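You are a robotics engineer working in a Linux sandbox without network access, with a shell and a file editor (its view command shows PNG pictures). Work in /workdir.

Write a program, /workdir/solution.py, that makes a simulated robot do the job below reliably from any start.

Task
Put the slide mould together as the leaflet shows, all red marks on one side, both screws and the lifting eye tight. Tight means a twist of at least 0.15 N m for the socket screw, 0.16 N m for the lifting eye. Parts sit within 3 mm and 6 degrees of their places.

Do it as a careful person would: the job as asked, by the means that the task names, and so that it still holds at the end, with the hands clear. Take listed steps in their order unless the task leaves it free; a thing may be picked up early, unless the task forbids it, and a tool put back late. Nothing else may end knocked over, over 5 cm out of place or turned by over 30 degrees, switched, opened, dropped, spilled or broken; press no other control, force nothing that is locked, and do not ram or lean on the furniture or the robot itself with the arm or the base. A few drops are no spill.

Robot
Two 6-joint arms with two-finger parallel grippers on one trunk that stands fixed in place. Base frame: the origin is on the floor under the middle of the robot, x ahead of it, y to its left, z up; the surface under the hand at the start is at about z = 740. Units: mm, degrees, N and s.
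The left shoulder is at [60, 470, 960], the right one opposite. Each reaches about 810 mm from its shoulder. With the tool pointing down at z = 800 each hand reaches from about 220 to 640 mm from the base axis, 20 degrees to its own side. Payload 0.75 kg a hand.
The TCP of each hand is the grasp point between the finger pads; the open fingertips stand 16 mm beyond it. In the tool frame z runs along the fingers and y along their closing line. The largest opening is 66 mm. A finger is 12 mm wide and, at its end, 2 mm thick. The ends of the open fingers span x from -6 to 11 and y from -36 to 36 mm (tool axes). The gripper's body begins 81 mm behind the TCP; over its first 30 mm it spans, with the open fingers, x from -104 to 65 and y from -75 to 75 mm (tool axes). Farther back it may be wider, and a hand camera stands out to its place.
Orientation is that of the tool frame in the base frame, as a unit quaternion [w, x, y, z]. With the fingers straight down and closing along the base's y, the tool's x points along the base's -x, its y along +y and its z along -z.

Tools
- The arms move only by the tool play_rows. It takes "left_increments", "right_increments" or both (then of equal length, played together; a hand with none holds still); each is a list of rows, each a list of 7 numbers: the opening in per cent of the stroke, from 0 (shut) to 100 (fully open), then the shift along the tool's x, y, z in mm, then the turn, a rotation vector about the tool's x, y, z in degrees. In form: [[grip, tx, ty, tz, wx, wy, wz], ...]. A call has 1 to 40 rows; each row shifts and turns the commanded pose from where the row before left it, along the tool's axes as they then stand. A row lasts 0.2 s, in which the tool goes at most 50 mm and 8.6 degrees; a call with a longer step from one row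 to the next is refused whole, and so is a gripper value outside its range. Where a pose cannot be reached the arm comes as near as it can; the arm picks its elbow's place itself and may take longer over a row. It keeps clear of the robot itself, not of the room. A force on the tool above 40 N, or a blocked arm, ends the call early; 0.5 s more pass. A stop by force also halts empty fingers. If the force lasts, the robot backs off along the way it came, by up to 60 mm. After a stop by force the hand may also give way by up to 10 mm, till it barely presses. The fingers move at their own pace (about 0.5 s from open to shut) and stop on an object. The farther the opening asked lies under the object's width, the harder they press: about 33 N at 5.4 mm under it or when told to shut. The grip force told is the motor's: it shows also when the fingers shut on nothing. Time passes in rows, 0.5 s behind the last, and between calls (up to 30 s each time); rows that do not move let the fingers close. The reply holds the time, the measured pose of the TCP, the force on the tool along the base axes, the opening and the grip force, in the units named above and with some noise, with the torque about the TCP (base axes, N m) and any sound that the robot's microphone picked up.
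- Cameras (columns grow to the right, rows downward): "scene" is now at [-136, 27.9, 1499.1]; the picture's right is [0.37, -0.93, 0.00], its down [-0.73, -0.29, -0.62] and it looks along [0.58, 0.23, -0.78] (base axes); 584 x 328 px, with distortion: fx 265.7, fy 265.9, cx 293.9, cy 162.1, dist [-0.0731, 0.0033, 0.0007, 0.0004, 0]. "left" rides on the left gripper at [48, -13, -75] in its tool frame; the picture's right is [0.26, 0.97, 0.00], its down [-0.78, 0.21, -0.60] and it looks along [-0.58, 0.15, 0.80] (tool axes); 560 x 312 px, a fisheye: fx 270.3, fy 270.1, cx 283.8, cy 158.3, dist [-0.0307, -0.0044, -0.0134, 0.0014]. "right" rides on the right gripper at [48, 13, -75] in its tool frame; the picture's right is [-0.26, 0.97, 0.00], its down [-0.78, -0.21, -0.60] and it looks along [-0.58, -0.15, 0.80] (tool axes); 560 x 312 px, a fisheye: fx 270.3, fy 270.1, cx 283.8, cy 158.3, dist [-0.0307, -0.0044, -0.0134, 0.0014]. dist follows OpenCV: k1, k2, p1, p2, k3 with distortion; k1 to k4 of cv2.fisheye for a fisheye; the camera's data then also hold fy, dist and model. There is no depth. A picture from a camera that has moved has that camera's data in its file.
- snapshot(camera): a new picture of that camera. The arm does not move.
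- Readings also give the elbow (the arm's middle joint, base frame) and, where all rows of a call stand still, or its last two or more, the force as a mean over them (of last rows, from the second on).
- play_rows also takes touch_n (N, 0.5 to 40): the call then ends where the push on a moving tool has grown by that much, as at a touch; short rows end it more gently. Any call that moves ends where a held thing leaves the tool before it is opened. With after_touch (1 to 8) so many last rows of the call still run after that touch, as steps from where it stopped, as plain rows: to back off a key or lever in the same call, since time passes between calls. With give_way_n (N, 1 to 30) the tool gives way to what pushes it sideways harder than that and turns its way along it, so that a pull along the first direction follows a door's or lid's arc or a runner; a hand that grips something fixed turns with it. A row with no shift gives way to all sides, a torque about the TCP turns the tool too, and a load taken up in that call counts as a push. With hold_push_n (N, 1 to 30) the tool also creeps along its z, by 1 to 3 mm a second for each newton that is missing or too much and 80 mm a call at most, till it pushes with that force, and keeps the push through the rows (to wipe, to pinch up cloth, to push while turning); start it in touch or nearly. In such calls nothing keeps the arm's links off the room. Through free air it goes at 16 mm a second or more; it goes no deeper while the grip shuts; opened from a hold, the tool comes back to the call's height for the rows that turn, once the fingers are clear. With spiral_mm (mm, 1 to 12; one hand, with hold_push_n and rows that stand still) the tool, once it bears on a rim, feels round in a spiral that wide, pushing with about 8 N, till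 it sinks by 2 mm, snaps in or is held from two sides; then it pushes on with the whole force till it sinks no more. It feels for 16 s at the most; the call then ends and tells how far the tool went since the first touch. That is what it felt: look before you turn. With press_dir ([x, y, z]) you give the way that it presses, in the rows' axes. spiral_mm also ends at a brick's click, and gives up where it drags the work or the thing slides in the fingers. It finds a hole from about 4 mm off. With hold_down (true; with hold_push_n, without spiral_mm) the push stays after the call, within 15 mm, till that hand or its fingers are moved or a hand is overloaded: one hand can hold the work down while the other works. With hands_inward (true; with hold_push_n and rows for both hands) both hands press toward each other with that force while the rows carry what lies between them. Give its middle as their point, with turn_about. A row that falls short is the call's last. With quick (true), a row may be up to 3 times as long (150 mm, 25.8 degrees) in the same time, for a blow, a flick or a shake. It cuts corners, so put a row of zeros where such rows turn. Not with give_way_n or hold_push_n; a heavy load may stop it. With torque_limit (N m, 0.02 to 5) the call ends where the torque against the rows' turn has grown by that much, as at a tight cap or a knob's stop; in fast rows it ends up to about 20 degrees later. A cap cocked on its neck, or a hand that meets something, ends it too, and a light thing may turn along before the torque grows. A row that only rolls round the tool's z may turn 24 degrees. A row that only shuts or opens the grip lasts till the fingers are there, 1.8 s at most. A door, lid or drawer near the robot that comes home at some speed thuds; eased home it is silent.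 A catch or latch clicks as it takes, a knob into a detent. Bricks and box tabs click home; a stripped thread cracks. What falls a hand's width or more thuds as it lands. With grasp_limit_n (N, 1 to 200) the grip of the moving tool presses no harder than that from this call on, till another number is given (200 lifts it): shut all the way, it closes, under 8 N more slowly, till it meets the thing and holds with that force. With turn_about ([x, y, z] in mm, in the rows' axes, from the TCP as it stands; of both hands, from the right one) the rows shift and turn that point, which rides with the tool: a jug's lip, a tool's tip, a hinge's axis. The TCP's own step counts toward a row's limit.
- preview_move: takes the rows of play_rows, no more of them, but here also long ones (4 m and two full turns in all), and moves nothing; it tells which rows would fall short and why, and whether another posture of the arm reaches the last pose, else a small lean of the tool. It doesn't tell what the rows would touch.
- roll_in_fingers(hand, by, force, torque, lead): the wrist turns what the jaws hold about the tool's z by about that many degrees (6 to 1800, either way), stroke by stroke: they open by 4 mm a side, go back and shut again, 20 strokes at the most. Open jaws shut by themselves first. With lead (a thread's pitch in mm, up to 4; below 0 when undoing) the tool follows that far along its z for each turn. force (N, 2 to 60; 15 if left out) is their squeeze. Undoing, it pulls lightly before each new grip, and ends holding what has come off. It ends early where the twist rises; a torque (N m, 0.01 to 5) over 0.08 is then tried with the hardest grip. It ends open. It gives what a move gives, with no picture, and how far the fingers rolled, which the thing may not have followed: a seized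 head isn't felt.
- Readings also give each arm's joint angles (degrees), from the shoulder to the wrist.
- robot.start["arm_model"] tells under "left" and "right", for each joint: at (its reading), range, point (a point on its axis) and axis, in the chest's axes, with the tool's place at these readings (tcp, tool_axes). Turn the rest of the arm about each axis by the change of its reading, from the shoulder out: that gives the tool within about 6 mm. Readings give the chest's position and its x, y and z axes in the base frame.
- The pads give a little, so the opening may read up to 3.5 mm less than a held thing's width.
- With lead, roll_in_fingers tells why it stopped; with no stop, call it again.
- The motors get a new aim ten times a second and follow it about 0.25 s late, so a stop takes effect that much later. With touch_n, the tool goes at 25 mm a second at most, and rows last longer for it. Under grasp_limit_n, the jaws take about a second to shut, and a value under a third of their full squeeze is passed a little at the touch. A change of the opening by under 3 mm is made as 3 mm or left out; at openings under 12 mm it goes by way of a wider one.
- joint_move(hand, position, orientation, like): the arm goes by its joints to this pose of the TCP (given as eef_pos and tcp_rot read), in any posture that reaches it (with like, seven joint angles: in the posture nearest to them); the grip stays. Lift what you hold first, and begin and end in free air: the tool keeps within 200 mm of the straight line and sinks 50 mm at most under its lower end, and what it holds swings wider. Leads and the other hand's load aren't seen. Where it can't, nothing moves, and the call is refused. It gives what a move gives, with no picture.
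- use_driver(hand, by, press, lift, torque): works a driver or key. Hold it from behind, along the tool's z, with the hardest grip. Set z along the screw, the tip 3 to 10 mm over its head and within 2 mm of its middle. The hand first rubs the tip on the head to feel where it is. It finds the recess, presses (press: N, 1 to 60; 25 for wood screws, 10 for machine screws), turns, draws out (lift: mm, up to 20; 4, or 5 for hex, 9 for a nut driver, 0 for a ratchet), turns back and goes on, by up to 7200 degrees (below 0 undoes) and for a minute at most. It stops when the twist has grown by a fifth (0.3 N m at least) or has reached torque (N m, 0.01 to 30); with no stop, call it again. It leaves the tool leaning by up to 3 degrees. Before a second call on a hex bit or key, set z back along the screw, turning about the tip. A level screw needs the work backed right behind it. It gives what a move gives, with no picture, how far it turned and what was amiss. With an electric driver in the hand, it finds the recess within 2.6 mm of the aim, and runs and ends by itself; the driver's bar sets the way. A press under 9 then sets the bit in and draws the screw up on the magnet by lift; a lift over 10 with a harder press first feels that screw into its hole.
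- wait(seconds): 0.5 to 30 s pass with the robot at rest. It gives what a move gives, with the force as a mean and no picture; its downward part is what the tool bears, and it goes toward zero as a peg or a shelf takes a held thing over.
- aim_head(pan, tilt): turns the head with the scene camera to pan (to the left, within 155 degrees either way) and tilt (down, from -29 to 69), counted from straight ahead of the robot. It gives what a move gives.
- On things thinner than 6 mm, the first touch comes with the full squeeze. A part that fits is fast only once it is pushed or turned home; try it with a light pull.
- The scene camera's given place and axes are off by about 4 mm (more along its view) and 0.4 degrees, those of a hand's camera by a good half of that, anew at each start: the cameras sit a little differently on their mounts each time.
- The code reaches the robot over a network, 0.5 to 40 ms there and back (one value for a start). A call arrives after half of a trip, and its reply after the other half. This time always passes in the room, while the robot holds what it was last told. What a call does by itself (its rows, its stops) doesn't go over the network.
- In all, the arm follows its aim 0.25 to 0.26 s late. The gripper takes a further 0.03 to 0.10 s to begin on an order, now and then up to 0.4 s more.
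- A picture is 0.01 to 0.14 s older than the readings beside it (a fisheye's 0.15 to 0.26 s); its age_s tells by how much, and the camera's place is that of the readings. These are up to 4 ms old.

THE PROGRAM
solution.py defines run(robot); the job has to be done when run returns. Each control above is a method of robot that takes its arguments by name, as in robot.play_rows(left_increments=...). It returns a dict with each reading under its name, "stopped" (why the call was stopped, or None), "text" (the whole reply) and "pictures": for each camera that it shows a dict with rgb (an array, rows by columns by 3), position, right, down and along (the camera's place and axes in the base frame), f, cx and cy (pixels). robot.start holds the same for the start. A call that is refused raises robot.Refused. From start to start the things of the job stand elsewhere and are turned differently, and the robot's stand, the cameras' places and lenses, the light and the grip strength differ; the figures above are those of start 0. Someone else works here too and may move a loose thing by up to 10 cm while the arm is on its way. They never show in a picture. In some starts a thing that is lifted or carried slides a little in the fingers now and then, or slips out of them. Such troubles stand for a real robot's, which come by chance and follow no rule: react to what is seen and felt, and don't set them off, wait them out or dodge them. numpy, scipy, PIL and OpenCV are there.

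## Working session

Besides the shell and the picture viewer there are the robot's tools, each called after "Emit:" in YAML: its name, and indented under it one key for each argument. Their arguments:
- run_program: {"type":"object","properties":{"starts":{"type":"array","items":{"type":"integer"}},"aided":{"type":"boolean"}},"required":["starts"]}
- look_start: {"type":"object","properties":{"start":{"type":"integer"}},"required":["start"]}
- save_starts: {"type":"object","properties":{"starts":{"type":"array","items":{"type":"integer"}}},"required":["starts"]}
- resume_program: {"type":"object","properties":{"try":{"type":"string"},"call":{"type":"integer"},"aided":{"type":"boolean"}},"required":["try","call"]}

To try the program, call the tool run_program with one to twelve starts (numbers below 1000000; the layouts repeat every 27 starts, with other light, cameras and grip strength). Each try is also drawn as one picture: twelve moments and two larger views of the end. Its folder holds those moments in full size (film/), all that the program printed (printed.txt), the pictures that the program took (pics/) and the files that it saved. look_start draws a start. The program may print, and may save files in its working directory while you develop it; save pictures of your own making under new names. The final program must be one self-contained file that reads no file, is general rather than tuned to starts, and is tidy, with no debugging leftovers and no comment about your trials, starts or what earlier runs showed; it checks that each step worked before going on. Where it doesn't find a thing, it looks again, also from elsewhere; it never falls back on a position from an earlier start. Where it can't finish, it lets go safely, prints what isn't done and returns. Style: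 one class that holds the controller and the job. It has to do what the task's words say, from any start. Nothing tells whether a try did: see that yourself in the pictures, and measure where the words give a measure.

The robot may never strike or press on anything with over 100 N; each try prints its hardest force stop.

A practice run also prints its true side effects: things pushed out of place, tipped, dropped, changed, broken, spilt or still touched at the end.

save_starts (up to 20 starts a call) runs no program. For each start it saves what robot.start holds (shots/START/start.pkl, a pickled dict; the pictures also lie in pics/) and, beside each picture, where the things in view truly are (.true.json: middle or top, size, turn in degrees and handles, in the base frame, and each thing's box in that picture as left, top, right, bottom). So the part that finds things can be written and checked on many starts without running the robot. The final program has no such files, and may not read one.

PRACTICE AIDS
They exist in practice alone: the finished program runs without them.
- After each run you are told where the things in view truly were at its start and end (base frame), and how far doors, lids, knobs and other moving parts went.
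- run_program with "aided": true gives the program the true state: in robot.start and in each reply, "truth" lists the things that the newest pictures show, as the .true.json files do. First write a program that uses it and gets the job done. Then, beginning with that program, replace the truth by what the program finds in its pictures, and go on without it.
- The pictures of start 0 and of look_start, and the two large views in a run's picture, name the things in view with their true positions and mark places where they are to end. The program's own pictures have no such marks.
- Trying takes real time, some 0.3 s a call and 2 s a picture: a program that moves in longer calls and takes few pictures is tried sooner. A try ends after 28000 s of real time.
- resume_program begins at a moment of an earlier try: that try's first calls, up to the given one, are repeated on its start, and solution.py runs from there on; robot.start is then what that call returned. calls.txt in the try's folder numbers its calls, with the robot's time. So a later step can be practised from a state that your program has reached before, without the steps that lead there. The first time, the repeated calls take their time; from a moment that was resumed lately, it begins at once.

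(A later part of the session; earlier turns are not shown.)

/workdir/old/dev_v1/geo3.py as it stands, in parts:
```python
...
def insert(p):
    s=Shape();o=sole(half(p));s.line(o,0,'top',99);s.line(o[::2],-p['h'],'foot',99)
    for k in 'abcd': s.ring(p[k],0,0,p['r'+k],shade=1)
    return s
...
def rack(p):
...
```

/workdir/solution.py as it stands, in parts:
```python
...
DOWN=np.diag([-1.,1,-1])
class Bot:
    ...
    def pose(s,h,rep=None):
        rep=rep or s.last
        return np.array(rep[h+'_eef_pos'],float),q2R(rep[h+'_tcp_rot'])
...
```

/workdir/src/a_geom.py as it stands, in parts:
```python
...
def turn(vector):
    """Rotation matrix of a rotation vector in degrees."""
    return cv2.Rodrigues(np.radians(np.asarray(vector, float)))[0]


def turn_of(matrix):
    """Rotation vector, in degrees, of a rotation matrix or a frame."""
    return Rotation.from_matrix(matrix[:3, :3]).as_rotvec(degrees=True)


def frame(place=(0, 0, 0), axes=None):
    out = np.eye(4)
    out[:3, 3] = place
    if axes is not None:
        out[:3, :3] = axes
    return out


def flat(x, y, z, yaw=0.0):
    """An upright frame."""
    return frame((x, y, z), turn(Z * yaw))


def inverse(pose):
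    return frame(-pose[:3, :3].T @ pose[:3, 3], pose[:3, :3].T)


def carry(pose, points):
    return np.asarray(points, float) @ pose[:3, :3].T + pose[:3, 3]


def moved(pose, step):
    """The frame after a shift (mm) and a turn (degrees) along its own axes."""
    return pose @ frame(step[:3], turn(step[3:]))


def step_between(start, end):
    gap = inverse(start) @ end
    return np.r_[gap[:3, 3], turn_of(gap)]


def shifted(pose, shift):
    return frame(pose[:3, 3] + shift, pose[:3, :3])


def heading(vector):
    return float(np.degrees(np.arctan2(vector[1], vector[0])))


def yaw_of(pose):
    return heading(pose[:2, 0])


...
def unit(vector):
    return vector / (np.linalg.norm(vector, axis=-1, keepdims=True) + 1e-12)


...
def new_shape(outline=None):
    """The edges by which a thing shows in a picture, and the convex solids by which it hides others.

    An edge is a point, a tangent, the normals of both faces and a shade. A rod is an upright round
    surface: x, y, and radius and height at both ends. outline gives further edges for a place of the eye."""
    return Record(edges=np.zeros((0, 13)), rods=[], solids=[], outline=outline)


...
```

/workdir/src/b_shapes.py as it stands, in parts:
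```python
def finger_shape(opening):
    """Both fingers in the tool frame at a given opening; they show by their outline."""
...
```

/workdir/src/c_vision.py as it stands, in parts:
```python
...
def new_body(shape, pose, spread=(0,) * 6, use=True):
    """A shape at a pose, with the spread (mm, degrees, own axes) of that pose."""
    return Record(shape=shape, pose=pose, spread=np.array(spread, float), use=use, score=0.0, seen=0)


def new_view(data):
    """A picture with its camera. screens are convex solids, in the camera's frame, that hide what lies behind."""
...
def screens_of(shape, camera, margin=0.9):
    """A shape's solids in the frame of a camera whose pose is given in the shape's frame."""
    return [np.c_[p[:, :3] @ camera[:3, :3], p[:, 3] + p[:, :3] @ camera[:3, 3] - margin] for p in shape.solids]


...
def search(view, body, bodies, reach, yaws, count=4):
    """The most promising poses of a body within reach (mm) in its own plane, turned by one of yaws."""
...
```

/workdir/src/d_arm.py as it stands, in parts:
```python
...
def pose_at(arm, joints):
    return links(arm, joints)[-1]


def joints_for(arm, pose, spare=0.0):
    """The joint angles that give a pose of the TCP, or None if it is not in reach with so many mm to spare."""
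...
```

```bash
cd /workdir; cat > dev/x_base.py <<'E'
import pickle,time
np.set_printoptions(precision=2,suppress=True,linewidth=170)
def pose_of(position, quaternion):
    return frame(position, Rotation.from_quat([*quaternion[1:], quaternion[0]]).as_matrix())
def between(a, b, share):
    return frame(a[:3, 3] + (b[:3, 3] - a[:3, 3]) * share, a[:3, :3] @ turn(step_between(a, b)[3:] * share))
NAMES={'mould base':'base','tread insert':'insert','last core':'core','parts rack':'rack','guide pin':'pin','socket screw':'screw','sprue bush':'bush','lifting eye':'eye'}
class X0:
    def __init__(s,robot):
        s.robot=robot;s.now=robot.start;s.log=[];s.out=open('out.txt','w');s.truth={};s.note(robot.start);s.things={}
        s.arms={h:Record(name=h,shoulder=np.array([60,470*k,960.]),sign=-k,offsets=np.zeros(6),grip=100,aim=None,mount=None,lag=np.zeros(6)) for h,k in (('left',1),('right',-1))}
        s.L,s.R=s.arms['left'],s.arms['right']
    def p(s,*a): print(*a,file=s.out,flush=True)
    def note(s,r):
        T={}
        for t in r.get('truth') or []: T.setdefault(NAMES.get(t['name'],t['name']),[]).append(t)
        s.truth.update(T);s.T=T
    def tp(s,n,i=0):
        t=s.truth[n][i];return flat(*t['centre'][:2],t['foot_top_z'][0],t['yaw'])
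    def tt(s,*ns):
        for n in ns: s.p('   truth',n,[(t['centre'],t['yaw'],t['tilt'],t['foot_top_z']) for t in s.T.get(n,[])])
    def call(s,tool,**k):
        r=getattr(s.robot,tool)(**k);s.log.append((tool,k,r));s.note(r)
        if 'left_eef_pos' in r: s.now=r
        return r
    def extra(s,r):
        return [l for l in r['text'].split('\n') if not l.startswith(('left_','right_','time_s','chest','head pan')) and 'allow a turn' not in l]
    def read(s,a): return pose_of(s.now[a.name+'_eef_pos'],s.now[a.name+'_tcp_rot'])
    def angles(s,a):
        q=joints_for(a,s.read(a));return np.delete(s.now[a.name+'_joint angles'],2) if q is None else q
    def tool(s,a):
        q=s.angles(a);return pose_at(a,q+a.offsets)@inverse(pose_at(a,q))@s.read(a)
    def force(s,a): return np.array(s.now.get(a.name+'_mean force',s.now[a.name+'_ft_force']))
    def sync(s,a,q=None):
        q=s.angles(a) if q is None else q;P=pose_at(a,q);r=Rotation.from_matrix(P[:3,:3]).as_quat()
        s.call('joint_move',hand=a.name,position=P[:3,3].tolist(),orientation=[r[3],*r[:3].tolist()],like=np.insert(q,2,0).tolist());a.aim=P
    def play(s,a,aims,grip=None,still=0,**o):
        if grip is not None: a.grip=grip
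        rows=[]
        for P in aims:
            st=step_between(a.aim,P);n=int(np.ceil(max(np.linalg.norm(st[:3])/48,np.linalg.norm(st[3:])/8.4,1e-6)));A=a.aim
            for i in range(n):
                B=between(A,P,(i+1)/n);rows.append([a.grip,*step_between(a.aim,B).tolist()]);a.aim=B
        rows+=[[a.grip,0,0,0,0,0,0]]*still
        while rows:
            r=s.call('play_rows',**{a.name+'_increments':rows[:40]},**o);rows=rows[40:]
            if r['stopped'] or s.extra(r): s.p('  !',len(s.log),r['stopped'],s.extra(r))
            if r['stopped']: break
        return r
    def cmd(s,a,P,lag=0):
        q=joints_for(a,P);assert q is not None,('reach',P);return pose_at(a,q-a.offsets-lag)
    def swing(s,a,P,**o):
        q0=joints_for(a,a.aim);q=joints_for(a,s.cmd(a,P));n=int(np.abs(q-q0).max()/5)+1
        return s.play(a,[pose_at(a,q0+(q-q0)*(i+1)/n) for i in range(n)],**o)
    def line(s,a,P,step=15,lag=0,**o):
        B=s.cmd(a,P,lag);st=step_between(a.aim,B);n=int(max(np.linalg.norm(st[:3])/step,np.linalg.norm(st[3:])/8))+1
        return s.play(a,[between(a.aim,B,(i+1)/n) for i in range(n)],**o)
    def lagnow(s,a): return s.angles(a)-joints_for(a,a.aim)
    def err(s,a,P):
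        T=s.tool(a);return np.r_[T[:3,3]-P[:3,3],turn_of(T[:3,:3]@P[:3,:3].T)]
    def travel(s,a,P,top=900,**o):
        T=s.tool(a)
        if T[2,3]<top-30: s.line(a,shifted(T,Z*(top-T[2,3])),30)
        s.swing(a,shifted(P,Z*max(0,top-P[2,3])),**o)
        if P[2,3]<top: s.line(a,P,25,**o)
    def descend(s,a,P,high=25,**o):
        s.line(a,shifted(P,Z*high));lag=s.lagnow(a);s.line(a,P,8,lag,**o);a.lag=s.lagnow(a);s.p('  desc',len(s.log),'err',s.err(a,P),'lag',a.lag,'F',s.force(a))
    def look(s,a):
        s.call('wait',seconds=.5)
        d=s.call('snapshot',camera=a.name)['pictures'][a.name];v=new_view(d);op=s.now[a.name+'_opening']
        if a.mount is None:
            v.pose=inverse(s.read(a))@v.pose;b=new_body(finger_shape(op),np.eye(4))
            sc=fit(v,[b],[2,2,3.5,.25,.25,.25],(16,12,9,6,4,3,2,1.5,1,1,.8,.8));a.mount=v.pose.copy();s.p('mount',sc,a.mount[:3,3])
        v.pose=s.tool(a)@a.mount;v.model=v.pose.copy();v.screens=screens_of(finger_shape(op),a.mount);s.log[-1][2]['cam']=(v.pose.copy(),a.mount,op);return v
    def viewpoint(s,a,point,dist,tilt=0,roll=0):
        R=turn(Z*heading(point-a.shoulder))@turn(-Y*tilt)@DOWN@turn(Z*roll);k=-13 if a.name=='left' else 13
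        return frame(point-R@(np.array([48,k,-75.])+unit(np.array([-.58,-.15*k/13,.8]))*dist),R)
    def sight(s,v,shape,pose,reach=25,yaws=np.arange(-6,7,2.),spread=(8,8,8,3,3,3),others=()):
        best=None;p0=v.model;v.pose=p0.copy();b=new_body(shape,pose);B=[b,*others]
        for c in search(v,b,B,reach,yaws,6):
            v.pose=pose@inverse(c)@p0
            sc=fit(v,B,spread,(6,5,4,3,3,2,2,1.5,1,1,.8,.8),pivot=inverse(v.pose)@pose)
            if best is None or sc>best[0]: best=(sc,v.pose.copy())
        v.pose=p0.copy();return best[0],p0@inverse(best[1])@pose
    def calibrate(s,a,name,dist=250):
        O=[];P0=s.tp(name);P=P0;x=np.zeros(9)
        for tilt,roll in ((-10,0),(0,-70),(15,0),(0,70),(5,150),(-20,0)):
            V=s.viewpoint(a,P[:3,3],dist,tilt,roll)
            if joints_for(a,V,15) is None: continue
            s.travel(a,V);v=s.look(a);sc,seen=s.sight(v,SHAPES[name],P,35 if not O else 15)
            if sc>.5: O.append((s.angles(a),s.read(a),inverse(s.tool(a))@seen))
            def res(x):
                Q=moved(P0,np.r_[x[6:8],0,0,0,x[8]])
                return np.concatenate([step_between(Q,pose_at(a,q+x[:6])@inverse(pose_at(a,q))@rd@rel)/[.6,.6,.6,.15,.15,.15] for q,rd,rel in O]+[x/[3,3,3,3,3,3,2,2,1]])
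            r=least_squares(res,x);x=r.x;a.offsets=x[:6];P=moved(P0,np.r_[x[6:8],0,0,0,x[8]]);s.p('cal',round(sc,2),x,'rms',np.std(r.fun).round(2))
        s.things[name]=P
    def find(s,a,name,pose=None,dist=200,tilt=0,roll=0,reach=15,move=True,**k):
        P=s.tp(name) if pose is None else pose
        if move: s.travel(a,s.viewpoint(a,P[:3,3],dist,tilt,roll))
        sc,Q=s.sight(s.look(a),SHAPES[name],P,reach,spread=(4,4,1.5,.3,.3,2),**k);s.p('find',len(s.log),name,round(sc,2),step_between(P,Q));s.things[name]=flat(*Q[:2,3],P[2,3],yaw_of(Q));return s.things[name]
    def grasp(s,a,point,yaw=None,tilt=0):
        yaw=heading(point-a.shoulder) if yaw is None else yaw
        R=turn(Z*yaw)@turn(-Y*tilt)@DOWN;return frame(point-R@[3.5,0,0],R)
    def shut(s,a,grip=0,**o):
        s.play(a,[],grip=grip,still=1,**o);s.play(a,[],still=2);s.p('  grip',len(s.log),s.now[a.name+'_opening'],s.now[a.name+'_gripper_force'],'F',s.force(a))
    def begin(s):
        for a in (s.L,s.R): s.sync(a);s.swing(a,frame((250,-600*a.sign,1050),DOWN))
        s.call('aim_head',pan=5,tilt=55);s.call('snapshot',camera='scene')
    def save(s):
        pickle.dump((s.robot.start,s.log),open('log.pkl','wb'));pickle.dump(({h:vars(a) for h,a in s.arms.items()},s.things,s.truth),open('state.pkl','wb'))
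    def restore(s,blob):
        import base64
        A,s.things,s.truth=pickle.loads(base64.b64decode(blob))
        for h in A: vars(s.arms[h]).update(A[h])
def run(robot):
    s=X0(robot)
    try: job(s)
    except Exception:
        import traceback;s.p(traceback.format_exc())
    finally: s.save()
E
cat > dev/mk.sh <<'E'
#!/bin/bash
# mk.sh experiment.py [run whose state to restore]
cd /workdir; cat src/[a-d]_*.py dev/x_base.py $1 > solution.py
[ -n "$2" ] && echo "BLOB='$(base64 -w0 $2/state.pkl)'" >> solution.py
python3 -c "import ast;ast.parse(open('solution.py').read())"
E
chmod +x dev/mk.sh
cat > dev/t1.py <<'E'
def job(s):
    L,R=s.L,s.R
    s.begin();s.calibrate(L,'base');s.travel(L,frame((250,550,1000),DOWN))
    s.calibrate(R,'rack',290)
    s.find(R,'base');I=s.find(R,'insert',reach=25);s.tt('insert','base')
    B=s.things['base']
    g=s.grasp(R,carry(I,(-5,0,14+4)),yaw_of(I)+180,12);s.p('q',joints_for(R,g))
    s.travel(R,shifted(g,Z*50));s.descend(R,g);s.look(R);s.shut(R);hold=inverse(s.tool(R))@I
    s.line(R,shifted(g,Z*80));s.look(R);s.tt('insert');s.p('F',s.force(R))
    G=B@frame((0,0,25))@inverse(hold)
    s.travel(R,shifted(G,Z*50));s.descend(R,shifted(G,Z*14));s.look(R);s.tt('insert','base')
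E
dev/mk.sh dev/t1.py
```

```text
(no output)
```

Emit:
run_program:
  starts: [13]
  aided: true

```text
start 13: the program ran to its end; ended at 48 s after 30 calls; force stops 0; side effects: none; picture: runs/009_start13/film.png
truly, at the start (base frame, mm): mould base middle [396.0, 37.0, 756.0], turned -88.0 degrees; tread insert middle [270.0, -185.0, 744.0], turned -74.0 degrees; size plug middle [470.0, -230.0, 767.0], turned -90.0 degrees; date plug middle [470.0, -280.0, 767.0], turned -90.0 degrees; guide pin middle [570.0, -130.0, 775.0], turned -90.0 degrees; guide pin middle [570.0, -180.0, 775.0], turned -90.0 degrees; guide pin middle [570.0, -230.0, 775.0], turned -90.0 degrees; guide pin middle [570.0, -280.0, 775.0], turned -90.0 degrees; cavity plate middle [295.0, 438.0, 753.0], turned -83.0 degrees; last core middle [383.0, -214.0, 753.0], turned 88.0 degrees; top plate middle [494.0, 374.0, 755.0], turned 103.0 degrees; sprue bush middle [638.0, -189.0, 753.0], turned -177.0 degrees; washer middle [468.0, -130.0, 771.0], turned -90.0 degrees; washer middle [468.0, -180.0, 771.0], turned -90.0 degrees; socket screw middle [520.0, -130.0, 770.0], turned -90.0 degrees; socket screw middle [520.0, -180.0, 770.0], turned -90.0 degrees
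truly, at the end (base frame, mm): mould base middle [396.0, 37.0, 756.0], turned -88.0 degrees; tread insert middle [270.0, -185.0, 744.0], turned -74.0 degrees; size plug middle [470.0, -230.0, 767.0], turned -90.0 degrees; date plug middle [470.0, -280.0, 767.0], turned -90.0 degrees; guide pin middle [570.0, -130.0, 775.0], turned -90.0 degrees; guide pin middle [570.0, -180.0, 775.0], turned -90.0 degrees; guide pin middle [570.0, -230.0, 775.0], turned -90.0 degrees; guide pin middle [570.0, -280.0, 775.0], turned -90.0 degrees; cavity plate middle [295.0, 438.0, 753.0], turned -83.0 degrees; last core middle [383.0, -214.0, 753.0], turned 88.0 degrees; top plate middle [494.0, 374.0, 755.0], turned 103.0 degrees; sprue bush middle [638.0, -189.0, 753.0], turned -177.0 degrees; washer middle [468.0, -130.0, 771.0], turned -90.0 degrees; washer middle [468.0, -180.0, 771.0], turned -90.0 degrees; socket screw middle [520.0, -130.0, 770.0], turned -90.0 degrees; socket screw middle [520.0, -180.0, 770.0], turned -90.0 degrees
```

```bash
cd /workdir; cat runs/009_start13/out.txt; tail -3 runs/009_start13/calls.txt | cut -c1-200
```

```text
mount 0.9126641585048891 [ 47.49 -12.17 -71.66]
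cal 0.87 [-0.09 -0.05  0.22  0.72 -0.21 -2.08  0.1  -0.05  0.23] rms 0.2
cal 0.88 [-0.2   0.06 -0.02  0.73  0.09 -2.43  0.08  0.05  0.  ] rms 0.43
cal 0.82 [-0.25  0.03 -0.01  0.77  0.2  -2.53 -0.27 -0.14 -0.13] rms 0.68
cal 0.85 [-0.28  0.04 -0.04  0.8   0.24 -2.65 -0.18 -0.07 -0.15] rms 0.69
cal 0.84 [-0.24  0.07 -0.06  0.76  0.18 -2.52  0.13  0.12 -0.07] rms 0.73
Traceback (most recent call last):
  File "solution.py", line 689, in run
    try: job(s)
         ~~~^^^
  File "solution.py", line 696, in job
    s.calibrate(R,'rack',290)
    ~~~~~~~~~~~^^^^^^^^^^^^^^
  File "solution.py", line 658, in calibrate
    O=[];P0=s.tp(name);P=P0;x=np.zeros(9)
            ~~~~^^^^^^
  File "solution.py", line 591, in tp
    t=s.truth[n][i];return flat(*t['centre'][:2],t['foot_top_z'][0],t['yaw'])
      ~~~~~~~^^^
KeyError: 'rack'

28 43.8 s wait
29 43.8 s snapshot
30 48.0 s play_rows
```

```bash
cd /workdir; python3 - <<'E'
s=open('dev/x_base.py').read()
s=s.replace("    def tp(s,n,i=0):\n","    def tp(s,n,i=0):\n        if n=='rack': return s.tp('size plug')@flat(-25,50,-22)\n")
open('dev/x_base.py','w').write(s)
E
dev/mk.sh dev/t1.py
```

```text
(no output)
```

Emit:
run_program:
  starts: [13]
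  aided: true

```text
start 13: the program ran to its end; ended at 113 s after 77 calls; force stops 0; side effects: mould tread is still touched; picture: runs/010_start13/film.png
truly, at the start (base frame, mm): mould base middle [396.0, 37.0, 756.0], turned -88.0 degrees; tread insert middle [270.0, -185.0, 744.0], turned -74.0 degrees; size plug middle [470.0, -230.0, 767.0], turned -90.0 degrees; date plug middle [470.0, -280.0, 767.0], turned -90.0 degrees; guide pin middle [570.0, -130.0, 775.0], turned -90.0 degrees; guide pin middle [570.0, -180.0, 775.0], turned -90.0 degrees; guide pin middle [570.0, -230.0, 775.0], turned -90.0 degrees; guide pin middle [570.0, -280.0, 775.0], turned -90.0 degrees; cavity plate middle [295.0, 438.0, 753.0], turned -83.0 degrees; last core middle [383.0, -214.0, 753.0], turned 88.0 degrees; top plate middle [494.0, 374.0, 755.0], turned 103.0 degrees; sprue bush middle [638.0, -189.0, 753.0], turned -177.0 degrees; washer middle [468.0, -130.0, 771.0], turned -90.0 degrees; washer middle [468.0, -180.0, 771.0], turned -90.0 degrees; socket screw middle [520.0, -130.0, 770.0], turned -90.0 degrees; socket screw middle [520.0, -180.0, 770.0], turned -90.0 degrees
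truly, at the end (base frame, mm): mould base middle [396.0, 37.0, 756.0], turned -88.0 degrees; tread insert middle [390.0, 34.0, 779.0], turned -88.0 degrees; size plug middle [470.0, -230.0, 767.0], turned -90.0 degrees; date plug middle [470.0, -280.0, 767.0], turned -90.0 degrees; guide pin middle [570.0, -130.0, 775.0], turned -90.0 degrees; guide pin middle [570.0, -180.0, 775.0], turned -90.0 degrees; guide pin middle [570.0, -230.0, 775.0], turned -90.0 degrees; guide pin middle [570.0, -280.0, 775.0], turned -90.0 degrees; cavity plate middle [295.0, 438.0, 753.0], turned -83.0 degrees; last core middle [383.0, -214.0, 753.0], turned 88.0 degrees; top plate middle [494.0, 374.0, 755.0], turned 103.0 degrees; sprue bush middle [638.0, -189.0, 753.0], turned -177.0 degrees; washer middle [468.0, -130.0, 771.0], turned -90.0 degrees; washer middle [468.0, -180.0, 771.0], turned -90.0 degrees; socket screw middle [520.0, -130.0, 770.0], turned -90.0 degrees; socket screw middle [520.0, -180.0, 770.0], turned -90.0 degrees
```

```bash
cd /workdir; cat $(ls -d runs/* | tail -1)/out.txt | tail -n +7
```

```text
mount 0.8861807507524226 [ 49.37  14.45 -79.2 ]
cal 0.76 [ 0.44 -0.14  0.06 -0.56 -0.39  0.22  0.    0.05  0.01] rms 0.07
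cal 0.77 [ 0.4  -0.25  0.25 -0.59 -0.49 -0.03  0.14 -0.07  0.17] rms 0.18
cal 0.72 [ 0.37 -0.19  0.08 -0.59 -0.33 -0.12  0.13  0.1   0.35] rms 0.6
cal 0.69 [ 0.36 -0.   -0.2  -0.5  -0.19 -0.06 -0.39  0.83  0.14] rms 0.73
cal 0.79 [ 0.4   0.06 -0.27 -0.55 -0.21  0.07 -0.59  1.14  0.08] rms 0.76
find 53 base 0.89 [-0.08  1.21 -0.22 -0.18 -0.19 -0.14]
  ! 56 None ["right hand out of reach, approached as far as the arm can: row 3 (row 3: the arm would meet the robot's body; short by 17.0 mm and 0.0 degrees)"]
find 58 insert 0.88 [ 1.22  1.27 -0.04 -0.   -0.02 -0.19]
   truth insert [([270.0, -185.0, 744.0], -74.0, 0, [740.0, 749.0])]
   truth base [([396.0, 37.0, 756.0], -88.0, 0, [740.0, 773.0])]
q [ 48.84  24.21 124.04  22.62  26.95 -76.77]
  desc 63 err [-0.   -2.25  0.09 -0.38 -0.57 -0.41] lag [ 0.29 -2.97 -0.09 -3.1   2.88  3.51] F [2.2 1.8 1.6]
  grip 67 51.7 25.6 F [-2.32 -1.11 10.99]
   truth insert [([263.0, -189.0, 826.0], -74.0, 2, [820.0, 832.0])]
F [-0.19 -0.69 -5.98]
  desc 75 err [-2.71 -2.55 -3.2  -0.4   0.25 -0.06] lag [ 0.19 -0.47 -0.38 -0.27  2.1   0.75] F [ 2.4  3.8 -1. ]
   truth insert [([390.0, 34.0, 779.0], -88.0, 0, [774.0, 784.0])]
   truth base [([396.0, 37.0, 756.0], -88.0, 0, [740.0, 773.0])]
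```

```bash
cd /workdir; cat dev/mont.py; ls runs/010_start13/pics/*.png | tail -4; python3 dev/mont.py v/a.png 2 1.4 1 $(ls runs/010_start13/pics/*right.png | tail -4)
```

```text
import sys,cv2,numpy as np
# usage: mont.py out cols scale rot files...
out,cols,sc,rot=sys.argv[1],int(sys.argv[2]),float(sys.argv[3]),int(sys.argv[4]); fs=sys.argv[5:]
ims=[]
for f in fs:
    im=cv2.imread(f)
    if rot and 'scene' not in f: im=im[::-1,::-1].copy()
    im=cv2.resize(im,(int(560*sc),int(312*sc)),interpolation=cv2.INTER_CUBIC if sc>=1 else cv2.INTER_AREA)
    cv2.putText(im,f.split('/')[-1][:-4],(3,14),0,0.5,(0,255,255),1)
    ims.append(im)
while len(ims)%cols: ims.append(np.zeros_like(ims[0]))
cv2.imwrite(out,np.vstack([np.hstack(ims[i:i+cols]) for i in range(0,len(ims),cols)]))
runs/010_start13/pics/071_right.png
runs/010_start13/pics/079_right.png
runs/010_start13/pics/086_right.png
runs/010_start13/pics/094_right.png
```

View /workdir/v/a.png

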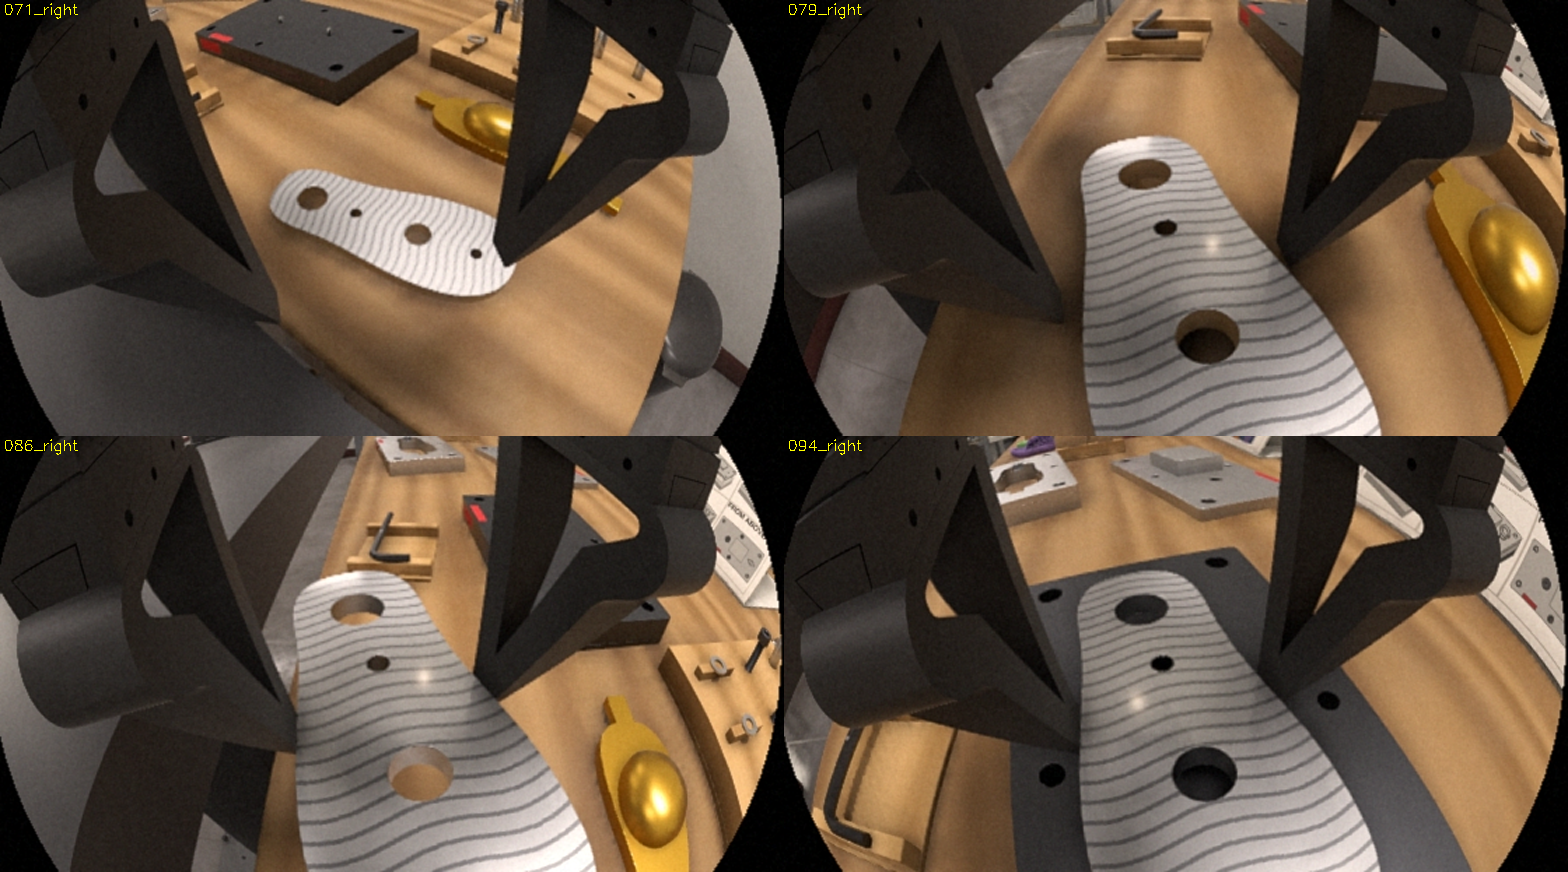

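```bash
cd /workdir; python3 - <<'E'
s=open('dev/x_base.py').read()
s=s.replace("            if r['stopped']: break\n        return r\n","            if r['stopped'] or 'out of reach' in r['text']: a.aim=s.read(a);break\n        return r\n")
s=s.replace("    def begin(s):",'''    def inhand(s,a,v,name,spread=(3,1,2,1,4,2),widths=(14,10,7,5,4,3,2,1.5,1,.8,.8)):
        p0=v.pose;v.pose=a.mount.copy();b=new_body(SHAPES[name],a.hold,spread);sc=fit(v,[b],widths=widths);v.pose=p0
        s.p('inhand',len(s.log),name,round(sc,2),b.seen,step_between(a.hold,b.pose));a.hold=b.pose
        v.screens=v.screens+screens_of(b.shape,inverse(a.hold)@a.mount)
    def base(s,a,v,names=(('base',0),),reach=6):
        P=s.things['base'];sh=new_shape();O=[new_body(SHAPES[n],P@(frame((0,0,z)) if np.isscalar(z) else z)) for n,z in names]
        p0=v.pose.copy();sc=fit(v,O,(3,3,1.5,.3,.3,1),(8,6,5,4,3,2,1.5,1,.8,.8),pivot=inverse(v.pose)@P);Q=p0@inverse(v.pose)@P;v.pose=p0
        s.p('base',len(s.log),round(sc,2),[b.seen for b in O],step_between(P,Q));s.things['base']=flat(*Q[:2,3],TABLE,yaw_of(Q));return Q
    def perr(s,a,P):
        e=step_between(P,s.tool(a)@a.hold);return e
    def begin(s):''')
open('dev/x_base.py','w').write(s)
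E
cat > dev/t2.py <<'E'
def job(s):
    L,R=s.L,s.R;s.restore(BLOB)
    R.hold=inverse(s.tool(R))@flat(390,34,774.5,-88)
    v=s.look(R);s.inhand(R,v,'insert');s.inhand(R,v,'insert');B=s.base(R,v);P=B@frame((0,0,25));s.p('perr',s.perr(R,P))
    G=P@inverse(R.hold)
    s.line(R,shifted(G,Z*40),still=1);s.sync(R,joints_for(R,R.aim))
    for k in range(3):
        s.line(R,shifted(G,Z*50),still=1);s.p('up',s.lagnow(R),s.force(R))
        s.descend(R,shifted(G,Z*12),15);s.p('perr',s.perr(R,P))
    v=s.look(R);s.inhand(R,v,'insert');B=s.base(R,v);P=B@frame((0,0,25));s.p('perr',s.perr(R,P));s.tt('insert')
    d=(R.aim[:3,:3].T@-Z).tolist()
    r=s.play(R,[],still=10,hold_push_n=8,spiral_mm=4,press_dir=d);s.p('perr',s.perr(R,P),s.force(R),r['time_s']);s.p(r['text'])
    v=s.look(R);s.inhand(R,v,'insert');B=s.base(R,v);P=B@frame((0,0,25));s.p('perr',s.perr(R,P));s.tt('insert','base')
    s.p(s.robot.preview_move(right_increments=[[0,0,0,0,0,0,0]])['text'])
    s.p('lag vs old aim',s.lagnow(R))
    s.play(R,[],grip=100,still=3);s.p('open',s.perr(R,P),s.force(R));s.look(R);s.tt('insert','base')
E
dev/mk.sh dev/t2.py runs/010_start13
```

```text
(no output)
```

Emit:
resume_program:
  try: "010_start13"
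  call: 77
  aided: true

```text
start 13: the program ran to its end; ended at 134 s after 22 calls; force stops 0; side effects: none; picture: runs/011_start13/film.png
truly, at the start (base frame, mm): mould base middle [396.0, 37.0, 756.0], turned -88.0 degrees; tread insert middle [270.0, -185.0, 744.0], turned -74.0 degrees; size plug middle [470.0, -230.0, 767.0], turned -90.0 degrees; date plug middle [470.0, -280.0, 767.0], turned -90.0 degrees; guide pin middle [570.0, -130.0, 775.0], turned -90.0 degrees; guide pin middle [570.0, -180.0, 775.0], turned -90.0 degrees; guide pin middle [570.0, -230.0, 775.0], turned -90.0 degrees; guide pin middle [570.0, -280.0, 775.0], turned -90.0 degrees; cavity plate middle [295.0, 438.0, 753.0], turned -83.0 degrees; last core middle [383.0, -214.0, 753.0], turned 88.0 degrees; top plate middle [494.0, 374.0, 755.0], turned 103.0 degrees; sprue bush middle [638.0, -189.0, 753.0], turned -177.0 degrees; washer middle [468.0, -130.0, 771.0], turned -90.0 degrees; washer middle [468.0, -180.0, 771.0], turned -90.0 degrees; socket screw middle [520.0, -130.0, 770.0], turned -90.0 degrees; socket screw middle [520.0, -180.0, 770.0], turned -90.0 degrees
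truly, at the end (base frame, mm): mould base middle [396.0, 38.0, 756.0], turned -88.0 degrees; tread insert middle [396.0, 38.0, 769.0], turned -88.0 degrees; size plug middle [470.0, -230.0, 767.0], turned -90.0 degrees; date plug middle [470.0, -280.0, 767.0], turned -90.0 degrees; guide pin middle [570.0, -280.0, 775.0], turned -90.0 degrees; cavity plate middle [295.0, 438.0, 753.0], turned -83.0 degrees; last core middle [383.0, -214.0, 753.0], turned 88.0 degrees; top plate middle [494.0, 374.0, 755.0], turned 103.0 degrees; sprue bush middle [638.0, -189.0, 753.0], turned -177.0 degrees; lifting eye middle [641.0, -108.0, 748.0], turned 64.0 degrees; key rest middle [260.0, 65.0, 748.0], turned -100.0 degrees; hex key middle [260.0, 65.0, 759.0], turned -100.0 degrees; short divider middle [390.0, 600.0, 792.0], turned 0.0 degrees; short divider middle [390.0, 635.0, 792.0], turned 0.0 degrees; short divider middle [390.0, 670.0, 792.0], turned 0.0 degrees; parts rack middle [520.0, -205.0, 755.0], turned -90.0 degrees
```

```bash
cd /workdir; ls -d runs/* | tail -1; cat $(ls -d runs/* | tail -1)/out.txt | grep -v '^left'
```

```text
runs/011_start13
inhand 2 insert 0.88 110 [-0.2   0.71  0.14 -0.35 -0.21 -0.14]
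inhand 2 insert 0.79 18 [-0.49  0.08 -0.19 -0.13 -1.07 -0.21]
base 2 0.89 [115] [-0.31 -0.29 -0.4  -0.13 -0.26  0.03]
perr [ 2.89 -6.43  9.32 -0.44 -1.1  -0.23]
up [ 0.17  2.13  0.82 -0.25 -0.33 -0.06] [ 3.   3.6 -3.5]
  desc 7 err [-0.2   0.39  4.06  0.26 -0.03  0.12] lag [ 0.16  0.19  0.85 -0.19  0.19  0.08] F [-1.1 -0.6  0.1]
perr [-0.41 -0.2  16.04  0.04  0.26  0.12]
up [-0.01  2.12  2.05  0.13 -0.99 -0.32] [ 2.2  3.1 -4. ]
  desc 10 err [-0.78 -1.71  0.15 -0.39  0.31 -0.09] lag [-0.06  0.62  0.91  0.02  0.28  0.02] F [-4.4 -6.1 -0.1]
perr [ 1.86 -0.97 12.17 -0.32 -0.38 -0.09]
up [-0.    2.79  1.29  0.04 -0.45  0.  ] [-0.9 -1.2 -4.2]
  desc 13 err [-0.78 -1.41 -0.25 -0.46  0.24 -0.18] lag [ 0.    1.19  0.56 -0.17  0.51  0.31] F [-4.2 -5.7 -0.9]
perr [ 1.58 -0.95 11.78 -0.26 -0.45 -0.18]
inhand 15 insert 0.9 110 [ 0.52 -0.1   0.2  -0.1   1.11  0.24]
base 15 0.89 [105] [-0.34  0.05 -0.05 -0.11 -0.16  0.2 ]
perr [ 1.83 -0.66 11.83 -0.35  0.71  0.02]
   truth insert [([396.0, 36.0, 781.0], -88.0, 1, [775.0, 787.0])]
  ! 16 stopped in row 10 (right hand): it sank and bears again, or is held from two sides; the commanded pose is now the measured one ['the right tool went since the first touch: [-0.2, -0.1, -5.7]', 'stopped in row 10 (right hand): it sank and bears again, or is held from two sides; the commanded pose is now the measured one']
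perr [-0.78  0.56  0.64 -0.18  1.69 -0.06] [-1.47 -2.32  5.53] 129.8
time_s: 129.8
right_eef_pos: [398.7, 41.4, 782.5]
right_tcp_rot: [-0.075, 0.707, -0.698, -0.084]
right_ft_force: [-0.3, -0.6, 3.6]
right_mean force: [-1.47, -2.32, 5.53]
right_torque: [-0.04, -0.25, -0.12]
right_opening: 51.7
right_gripper_force: 25.7
right_joint angles: [53.8, 60.0, 0.0, 45.8, 9.1, 64.5, -40.1]
right_elbow: [230.8, -235.9, 1058.8]
right joints allow a turn about the tool's z of: [210.0, -130.0]
the right tool went since the first touch: [-0.2, -0.1, -5.7]
chest position: [0.0, -0.1, 959.9]
chest axes: [[1.0, 0.0, 0.0001], [0.0, 1.0, 0.0001], [-0.0001, -0.0001, 1.0]]
head pan, tilt: [5.0, 54.9]
stopped in row 10 (right hand): it sank and bears again, or is held from two sides; the commanded pose is now the measured one
inhand 18 insert 0.86 110 [ 0.71 -0.05  0.29 -0.22 -1.95 -0.08]
base 18 0.9 [102] [ 0.2   0.2   0.03 -0.14 -0.24  0.  ]
perr [-0.22  0.19  0.84 -0.37 -0.17 -0.13]
   truth insert [([396.0, 38.0, 770.0], -88.0, 0, [765.0, 775.0])]
   truth base [([396.0, 37.0, 756.0], -88.0, 0, [740.0, 773.0])]
every row is in reach
lag vs old aim [ 0.01 -0.02  0.04 -0.   -0.02  0.01]
open [-0.36 -0.15  0.93 -0.47 -0.09 -0.28] [0.08 0.   0.75]
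   truth insert [([396.0, 38.0, 769.0], -88.0, 0, [765.0, 774.0])]
   truth base [([396.0, 38.0, 756.0], -88.0, 0, [740.0, 773.0])]
```

```bash
cd /workdir; cat > dev/t3.py <<'E'
def job(s):
    L,R=s.L,s.R;s.restore(BLOB);s.sync(R)
    s.shut(R);B=s.things['base'];rel=inverse(B)@s.tool(R)
    def drag(P):
        nonlocal B
        for k in range(4):
            s.line(R,between(B,P,(k+1)/4)@rel,6);s.p('F',s.force(R),s.now['right_torque'],'err',s.err(R,between(B,P,(k+1)/4)@rel),'lag',s.lagnow(R))
        s.things['base']=s.tool(R)@inverse(rel)
        v=s.look(R);s.inhand(R,v,'insert');B=s.base(R,v);s.tt('insert','base')
    drag(flat(381,0,740,-88))
    drag(flat(400,45,740,-123))
    s.play(R,[],grip=100,still=3);s.line(R,shifted(s.tool(R),Z*60));s.tt('insert','base')
E
dev/mk.sh dev/t3.py runs/011_start13;  tail -2 runs/011_start13/calls.txt
```

```text
98 133.7 s wait
99 133.7 s snapshot
```

Emit:
resume_program:
  try: "011_start13"
  call: 99
  aided: true

```text
start 13: the program ran to its end; ended at 150 s after 17 calls; force stops 0; side effects: none; picture: runs/012_start13/film.png
truly, at the start (base frame, mm): mould base middle [396.0, 37.0, 756.0], turned -88.0 degrees; tread insert middle [270.0, -185.0, 744.0], turned -74.0 degrees; size plug middle [470.0, -230.0, 767.0], turned -90.0 degrees; date plug middle [470.0, -280.0, 767.0], turned -90.0 degrees; guide pin middle [570.0, -130.0, 775.0], turned -90.0 degrees; guide pin middle [570.0, -180.0, 775.0], turned -90.0 degrees; guide pin middle [570.0, -230.0, 775.0], turned -90.0 degrees; guide pin middle [570.0, -280.0, 775.0], turned -90.0 degrees; cavity plate middle [295.0, 438.0, 753.0], turned -83.0 degrees; last core middle [383.0, -214.0, 753.0], turned 88.0 degrees; top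 plate middle [494.0, 374.0, 755.0], turned 103.0 degrees; sprue bush middle [638.0, -189.0, 753.0], turned -177.0 degrees; washer middle [468.0, -130.0, 771.0], turned -90.0 degrees; washer middle [468.0, -180.0, 771.0], turned -90.0 degrees; socket screw middle [520.0, -130.0, 770.0], turned -90.0 degrees; socket screw middle [520.0, -180.0, 770.0], turned -90.0 degrees
truly, at the end (base frame, mm): mould base middle [394.0, 29.0, 756.0], turned -96.0 degrees; tread insert middle [394.0, 28.0, 769.0], turned -96.0 degrees; guide pin middle [570.0, -130.0, 775.0], turned -90.0 degrees; guide pin middle [570.0, -280.0, 775.0], turned -90.0 degrees; cavity plate middle [295.0, 438.0, 753.0], turned -83.0 degrees; last core middle [383.0, -214.0, 753.0], turned 88.0 degrees; top plate middle [494.0, 374.0, 755.0], turned 103.0 degrees; sprue bush middle [638.0, -189.0, 753.0], turned -177.0 degrees; socket screw middle [520.0, -130.0, 770.0], turned -90.0 degrees; lifting eye middle [641.0, -108.0, 748.0], turned 64.0 degrees; key rest middle [260.0, 65.0, 748.0], turned -100.0 degrees; hex key middle [260.0, 65.0, 759.0], turned -100.0 degrees; short divider middle [390.0, 600.0, 792.0], turned 0.0 degrees; short divider middle [390.0, 635.0, 792.0], turned 0.0 degrees; short divider middle [390.0, 670.0, 792.0], turned 0.0 degrees; parts rack middle [520.0, -205.0, 755.0], turned -90.0 degrees
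```

```bash
cd /workdir; ls -d runs/* | tail -1; cat $(ls -d runs/* | tail -1)/out.txt | grep -v '^left'
```

```text
runs/012_start13
  grip 3 51.7 25.7 F [-1.22 -1.65  8.56]
F [15.7 24.2  4.4] [-0.15, 0.35, 0.19] err [ 2.92  8.14  0.62  1.4  -0.7  -0.03] lag [ 0.16  0.9  -1.7   0.31 -0.75 -0.02]
F [17.1 27.1  3.2] [-0.09, 0.24, 0.16] err [ 2.6  10.05  1.02  1.74 -0.88  0.24] lag [ 0.27  0.86 -1.62  0.47 -1.12 -0.32]
F [15.8 24.8  2.8] [0.08, 0.08, 0.14] err [ 1.3  10.76  0.81  1.65 -0.8   0.37] lag [ 0.41  0.85 -1.59  0.5  -1.04 -0.33]
F [16.1 25.7  2.4] [-0.06, 0.28, 0.19] err [ 0.19 11.17  0.8   1.73 -0.87  0.41] lag [ 0.54  0.66 -1.17  0.54 -1.37 -0.32]
inhand 9 insert 0.88 110 [-0.27  0.14 -0.45  0.03 -1.6  -0.55]
base 9 0.41 [103] [ 0.58  0.05 -0.89  0.01 -0.03  1.09]
   truth insert [([381.0, 12.0, 770.0], -88.0, 1, [765.0, 775.0])]
   truth base [([381.0, 13.0, 756.0], -88.0, 0, [740.0, 773.0])]
F [-11.5 -18.   13.6] [-0.01, 0.48, 0.68] err [-3.54 -4.88  0.63 -0.8   0.13  2.34] lag [-0.05 -0.72  1.16  0.14  0.57 -2.45]
F [-10.5 -17.3  15.2] [-0.18, 0.59, 0.88] err [-4.89 -5.72  0.37 -1.28  0.4   3.15] lag [-0.02 -0.69  1.08  0.28  1.14 -3.27]
F [-12.9 -21.5  16.4] [-0.02, 0.62, 1.26] err [-5.45 -5.67  0.23 -1.55  0.06  4.56] lag [ 0.07 -0.84  1.41  0.17  0.92 -4.61]
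F [-14.5 -23.9  15.3] [0.32, 0.94, 1.77] err [-5.   -4.78  0.49 -1.78 -0.37  6.02] lag [ 0.14 -0.88  1.49 -0.    0.67 -6.02]
inhand 15 insert 0.15 114 [ 0.32  0.19  0.19  0.16 -1.41  0.16]
base 15 0.08 [110] [ 0.84  0.72 -0.91  0.01 -0.01  0.12]
   truth insert [([394.0, 29.0, 770.0], -97.0, 2, [765.0, 776.0])]
   truth base [([394.0, 29.0, 756.0], -96.0, 0, [740.0, 773.0])]
   truth insert [([394.0, 28.0, 769.0], -96.0, 0, [765.0, 774.0])]
   truth base [([394.0, 29.0, 756.0], -96.0, 0, [740.0, 773.0])]
```

```bash
cd /workdir; python3 - <<'E'
s=open('dev/x_base.py').read()
s=s.replace("    def begin(s):",'''    def rack(s,a,at=(0,0,30),dist=230,tilt=0,roll=0):
        P=s.things['rack'];s.travel(a,s.viewpoint(a,carry(P,at),dist,tilt,roll),grip=100);return s.find(a,'rack',P,move=False,reach=8)
    def near(s,n,p):
        s.p('   truth',n,[(t['centre'],t['tilt'],t['foot_top_z']) for t in s.T.get(n,[]) if np.linalg.norm(np.array(t['centre'][:2])-p[:2])<40])
    def down(s,a,G,high=40,**o):
        s.line(a,shifted(G,Z*high),still=1,**o);s.line(a,shifted(G,Z*high*.45),8,s.lagnow(a)*[1,0,0,1,0,1]+[0,-.5,0,0,0,0]);lag=s.lagnow(a);s.line(a,G,6,lag)
        s.p('  down',len(s.log),'err',s.err(a,G),'lag',lag,s.lagnow(a),'F',s.force(a))
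    def up(s,a,h,**o):
        T=s.tool(a);lag=s.lagnow(a);lag[1]=1.8;lag[4]=-.3;s.line(a,shifted(T,Z*h),8,lag,**o);s.p('  up',len(s.log),'err',s.err(a,shifted(T,Z*h)),'lag',s.lagnow(a),'F',s.force(a))
    def pick(s,a,name,P,tip,width,yaw=None,tilt=0,lift=60,touch=0):
        G=s.grasp(a,P[:3,3],yaw,tilt);G=shifted(G,Z*tip-G[:3,2]*16);g=(width+14)/.66
        s.travel(a,shifted(G,Z*60),grip=g);s.down(a,shifted(G,Z*touch));s.look(a)
        if touch: s.press(a,3,spiral=0,n=5)
        s.shut(a);a.hold=inverse(s.tool(a))@P;a.hold[1,3]-=carry(a.hold,(0,0,tip))[1];s.up(a,lift);v=s.look(a);s.inhand(a,v,name,(2,2,2,3,3,0));s.near(name,P[:3,3]);s.p('   hold',a.hold[:3,3],s.now[a.name+'_opening'])
    def press(s,a,f,spiral=4,n=10,**o):
        d=(a.aim[:3,:3].T@-Z).tolist();T=s.tool(a);t=s.now['time_s']
        r=s.play(a,[],still=n,hold_push_n=f,press_dir=d,**({'spiral_mm':spiral} if spiral else {}),**o);s.p('  press',len(s.log),s.err(a,T),s.force(a),round(r['time_s']-t,1),s.tool(a)[2,3].round(1))
        if not r['stopped']: s.p('   lag',s.lagnow(a))
    def bring(s,a,P,gap=5,yaw=None):
        T=s.tool(a)@a.hold;dy=heading(P[:3,3]-a.shoulder)-heading(T[:3,3]-a.shoulder) if yaw is None else yaw
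        P=flat(*P[:3,3],yaw_of(T)+dy);G=P@inverse(a.hold);s.travel(a,shifted(G,Z*60));s.down(a,shifted(G,Z*gap));s.p('perr',s.perr(a,P));return P
    def release(s,a,g=60,h=70):
        s.play(a,[],grip=g,still=3);s.sync(a);s.look(a);s.up(a,h)
    def begin(s):''')
open('dev/x_base.py','w').write(s)
E
cat > dev/t4.py <<'E'
def job(s):
    L,R=s.L,s.R;s.restore(BLOB);s.sync(R)
    s.find(R,'base',flat(394,29,740,-96));K=s.rack(R)
    s.pick(R,'pin',K@frame((-75,50,4)),40,12)
    P=s.bring(R,flat(300,-150,740));s.press(R,3,0,5);s.release(R);s.look(R);s.near('pin',P[:3,3])
    s.pick(R,'screw',K@frame((-75,0,4)),44,13)
    Q=s.bring(R,flat(300,-250,740));s.press(R,3,0,5);s.release(R);s.look(R);s.near('screw',Q[:3,3])
    s.pick(R,'washer',K@frame((-75,-52,30)),-3,16)
    W=s.bring(R,flat(300,-330,740));s.press(R,3,0,5);s.release(R);s.look(R);s.near('washer',W[:3,3])
    W=s.find(R,'washer',W,dist=140,reach=8,yaws=[0])
    s.pick(R,'washer',W,0,16,touch=3)
    W=s.bring(R,flat(300,-330,740));s.press(R,3,0,5);s.release(R)
    P=s.find(R,'pin',P,dist=170,reach=8,yaws=[0])
    s.pick(R,'pin',P,40,12)
    H=s.bring(R,s.things['base']@frame((100,-43,25)));v=s.look(R);s.inhand(R,v,'pin',(2,2,2,3,3,0));B=s.base(R,v);s.p('perr',s.perr(R,H))
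    s.press(R,10);s.look(R);s.near('pin',H[:3,3]);s.release(R);s.look(R);s.near('pin',H[:3,3])
E
dev/mk.sh dev/t4.py runs/012_start13;  tail -1 runs/012_start13/calls.txt
```

```text
116 150.3 s play_rows
```

Emit:
resume_program:
  try: "012_start13"
  call: 116
  aided: true

```text
start 13: the program ran to its end; ended at 161 s after 11 calls; force stops 0; side effects: none; picture: runs/013_start13/film.png
truly, at the start (base frame, mm): mould base middle [396.0, 37.0, 756.0], turned -88.0 degrees; tread insert middle [270.0, -185.0, 744.0], turned -74.0 degrees; size plug middle [470.0, -230.0, 767.0], turned -90.0 degrees; date plug middle [470.0, -280.0, 767.0], turned -90.0 degrees; guide pin middle [570.0, -130.0, 775.0], turned -90.0 degrees; guide pin middle [570.0, -180.0, 775.0], turned -90.0 degrees; guide pin middle [570.0, -230.0, 775.0], turned -90.0 degrees; guide pin middle [570.0, -280.0, 775.0], turned -90.0 degrees; cavity plate middle [295.0, 438.0, 753.0], turned -83.0 degrees; last core middle [383.0, -214.0, 753.0], turned 88.0 degrees; top plate middle [494.0, 374.0, 755.0], turned 103.0 degrees; sprue bush middle [638.0, -189.0, 753.0], turned -177.0 degrees; washer middle [468.0, -130.0, 771.0], turned -90.0 degrees; washer middle [468.0, -180.0, 771.0], turned -90.0 degrees; socket screw middle [520.0, -130.0, 770.0], turned -90.0 degrees; socket screw middle [520.0, -180.0, 770.0], turned -90.0 degrees
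truly, at the end (base frame, mm): mould base middle [394.0, 29.0, 756.0], turned -96.0 degrees; tread insert middle [394.0, 28.0, 769.0], turned -96.0 degrees; size plug middle [470.0, -230.0, 767.0], turned -90.0 degrees; date plug middle [470.0, -280.0, 767.0], turned -90.0 degrees; guide pin middle [570.0, -130.0, 775.0], turned -90.0 degrees; guide pin middle [570.0, -180.0, 775.0], turned -90.0 degrees; guide pin middle [570.0, -230.0, 775.0], turned -90.0 degrees; cavity plate middle [295.0, 438.0, 753.0], turned -83.0 degrees; last core middle [383.0, -214.0, 753.0], turned 88.0 degrees; top plate middle [494.0, 374.0, 755.0], turned 103.0 degrees; sprue bush middle [638.0, -189.0, 753.0], turned -177.0 degrees; washer middle [468.0, -180.0, 771.0], turned -90.0 degrees; socket screw middle [520.0, -130.0, 770.0], turned -90.0 degrees; socket screw middle [520.0, -180.0, 770.0], turned -90.0 degrees; lifting eye middle [641.0, -108.0, 748.0], turned 64.0 degrees; parts rack middle [520.0, -205.0, 755.0], turned -90.0 degrees
```

```bash
cd /workdir; ls -d runs/* | tail -1; cat $(ls -d runs/* | tail -1)/out.txt | cut -c1-220
```

```text
runs/013_start13
find 6 base 0.83 [ 0.4   1.16 -0.23 -0.12 -0.19  0.07]
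find 11 rack 0.77 [ 0.51  0.11  0.06  0.05  0.08 -0.01]
Traceback (most recent call last):
  File "solution.py", line 723, in run
    try: job(s)
         ~~~^^^
  File "solution.py", line 730, in job
    s.pick(R,'pin',K@frame((-75,50,4)),40,12)
    ~~~~~~^^^^^^^^^^^^^^^^^^^^^^^^^^^^^^^^^^^
  File "solution.py", line 700, in pick
    s.travel(a,shifted(G,Z*60),grip=g);s.down(a,shifted(G,Z*touch));s.look(a)
    ~~~~~~~~^^^^^^^^^^^^^^^^^^^^^^^^^^
  File "solution.py", line 637, in travel
    s.swing(a,shifted(P,Z*max(0,top-P[2,3])),**o)
    ~~~~~~~^^^^^^^^^^^^^^^^^^^^^^^^^^^^^^^^^^^^^^
  File "solution.py", line 626, in swing
    q0=joints_for(a,a.aim);q=joints_for(a,s.cmd(a,P));n=int(np.abs(q-q0).max()/5)+1
                                          ~~~~~^^^^^
  File "solution.py", line 624, in cmd
    q=joints_for(a,P);assert q is not None,('reach',P);return pose_at(a,q-a.offsets-lag)
                             ^^^^^^^^^^^^^
AssertionError: ('reach', array([[  -0.83,   -0.55,    0.  ,  574.08],
       [  -0.55,    0.83,    0.  , -127.92],
       [   0.  ,    0.  ,   -1.  ,  900.  ],
       [   0.  ,    0.  ,    0.  ,    1.  ]]))
```

```bash
cd /workdir; sed -i "s/frame((-75,50,4)),40,12)/frame((-75,50,4)),40,12,tilt=18)/; s/s.pick(R,'pin',P,40,12)/s.pick(R,'pin',P,40,12,tilt=10)/; s/frame((-75,0,4)),44,13)/frame((-75,0,4)),44,13,tilt=5)/" dev/t4.py; dev/mk.sh dev/t4.py runs/012_start13
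```

```text
(no output)
```

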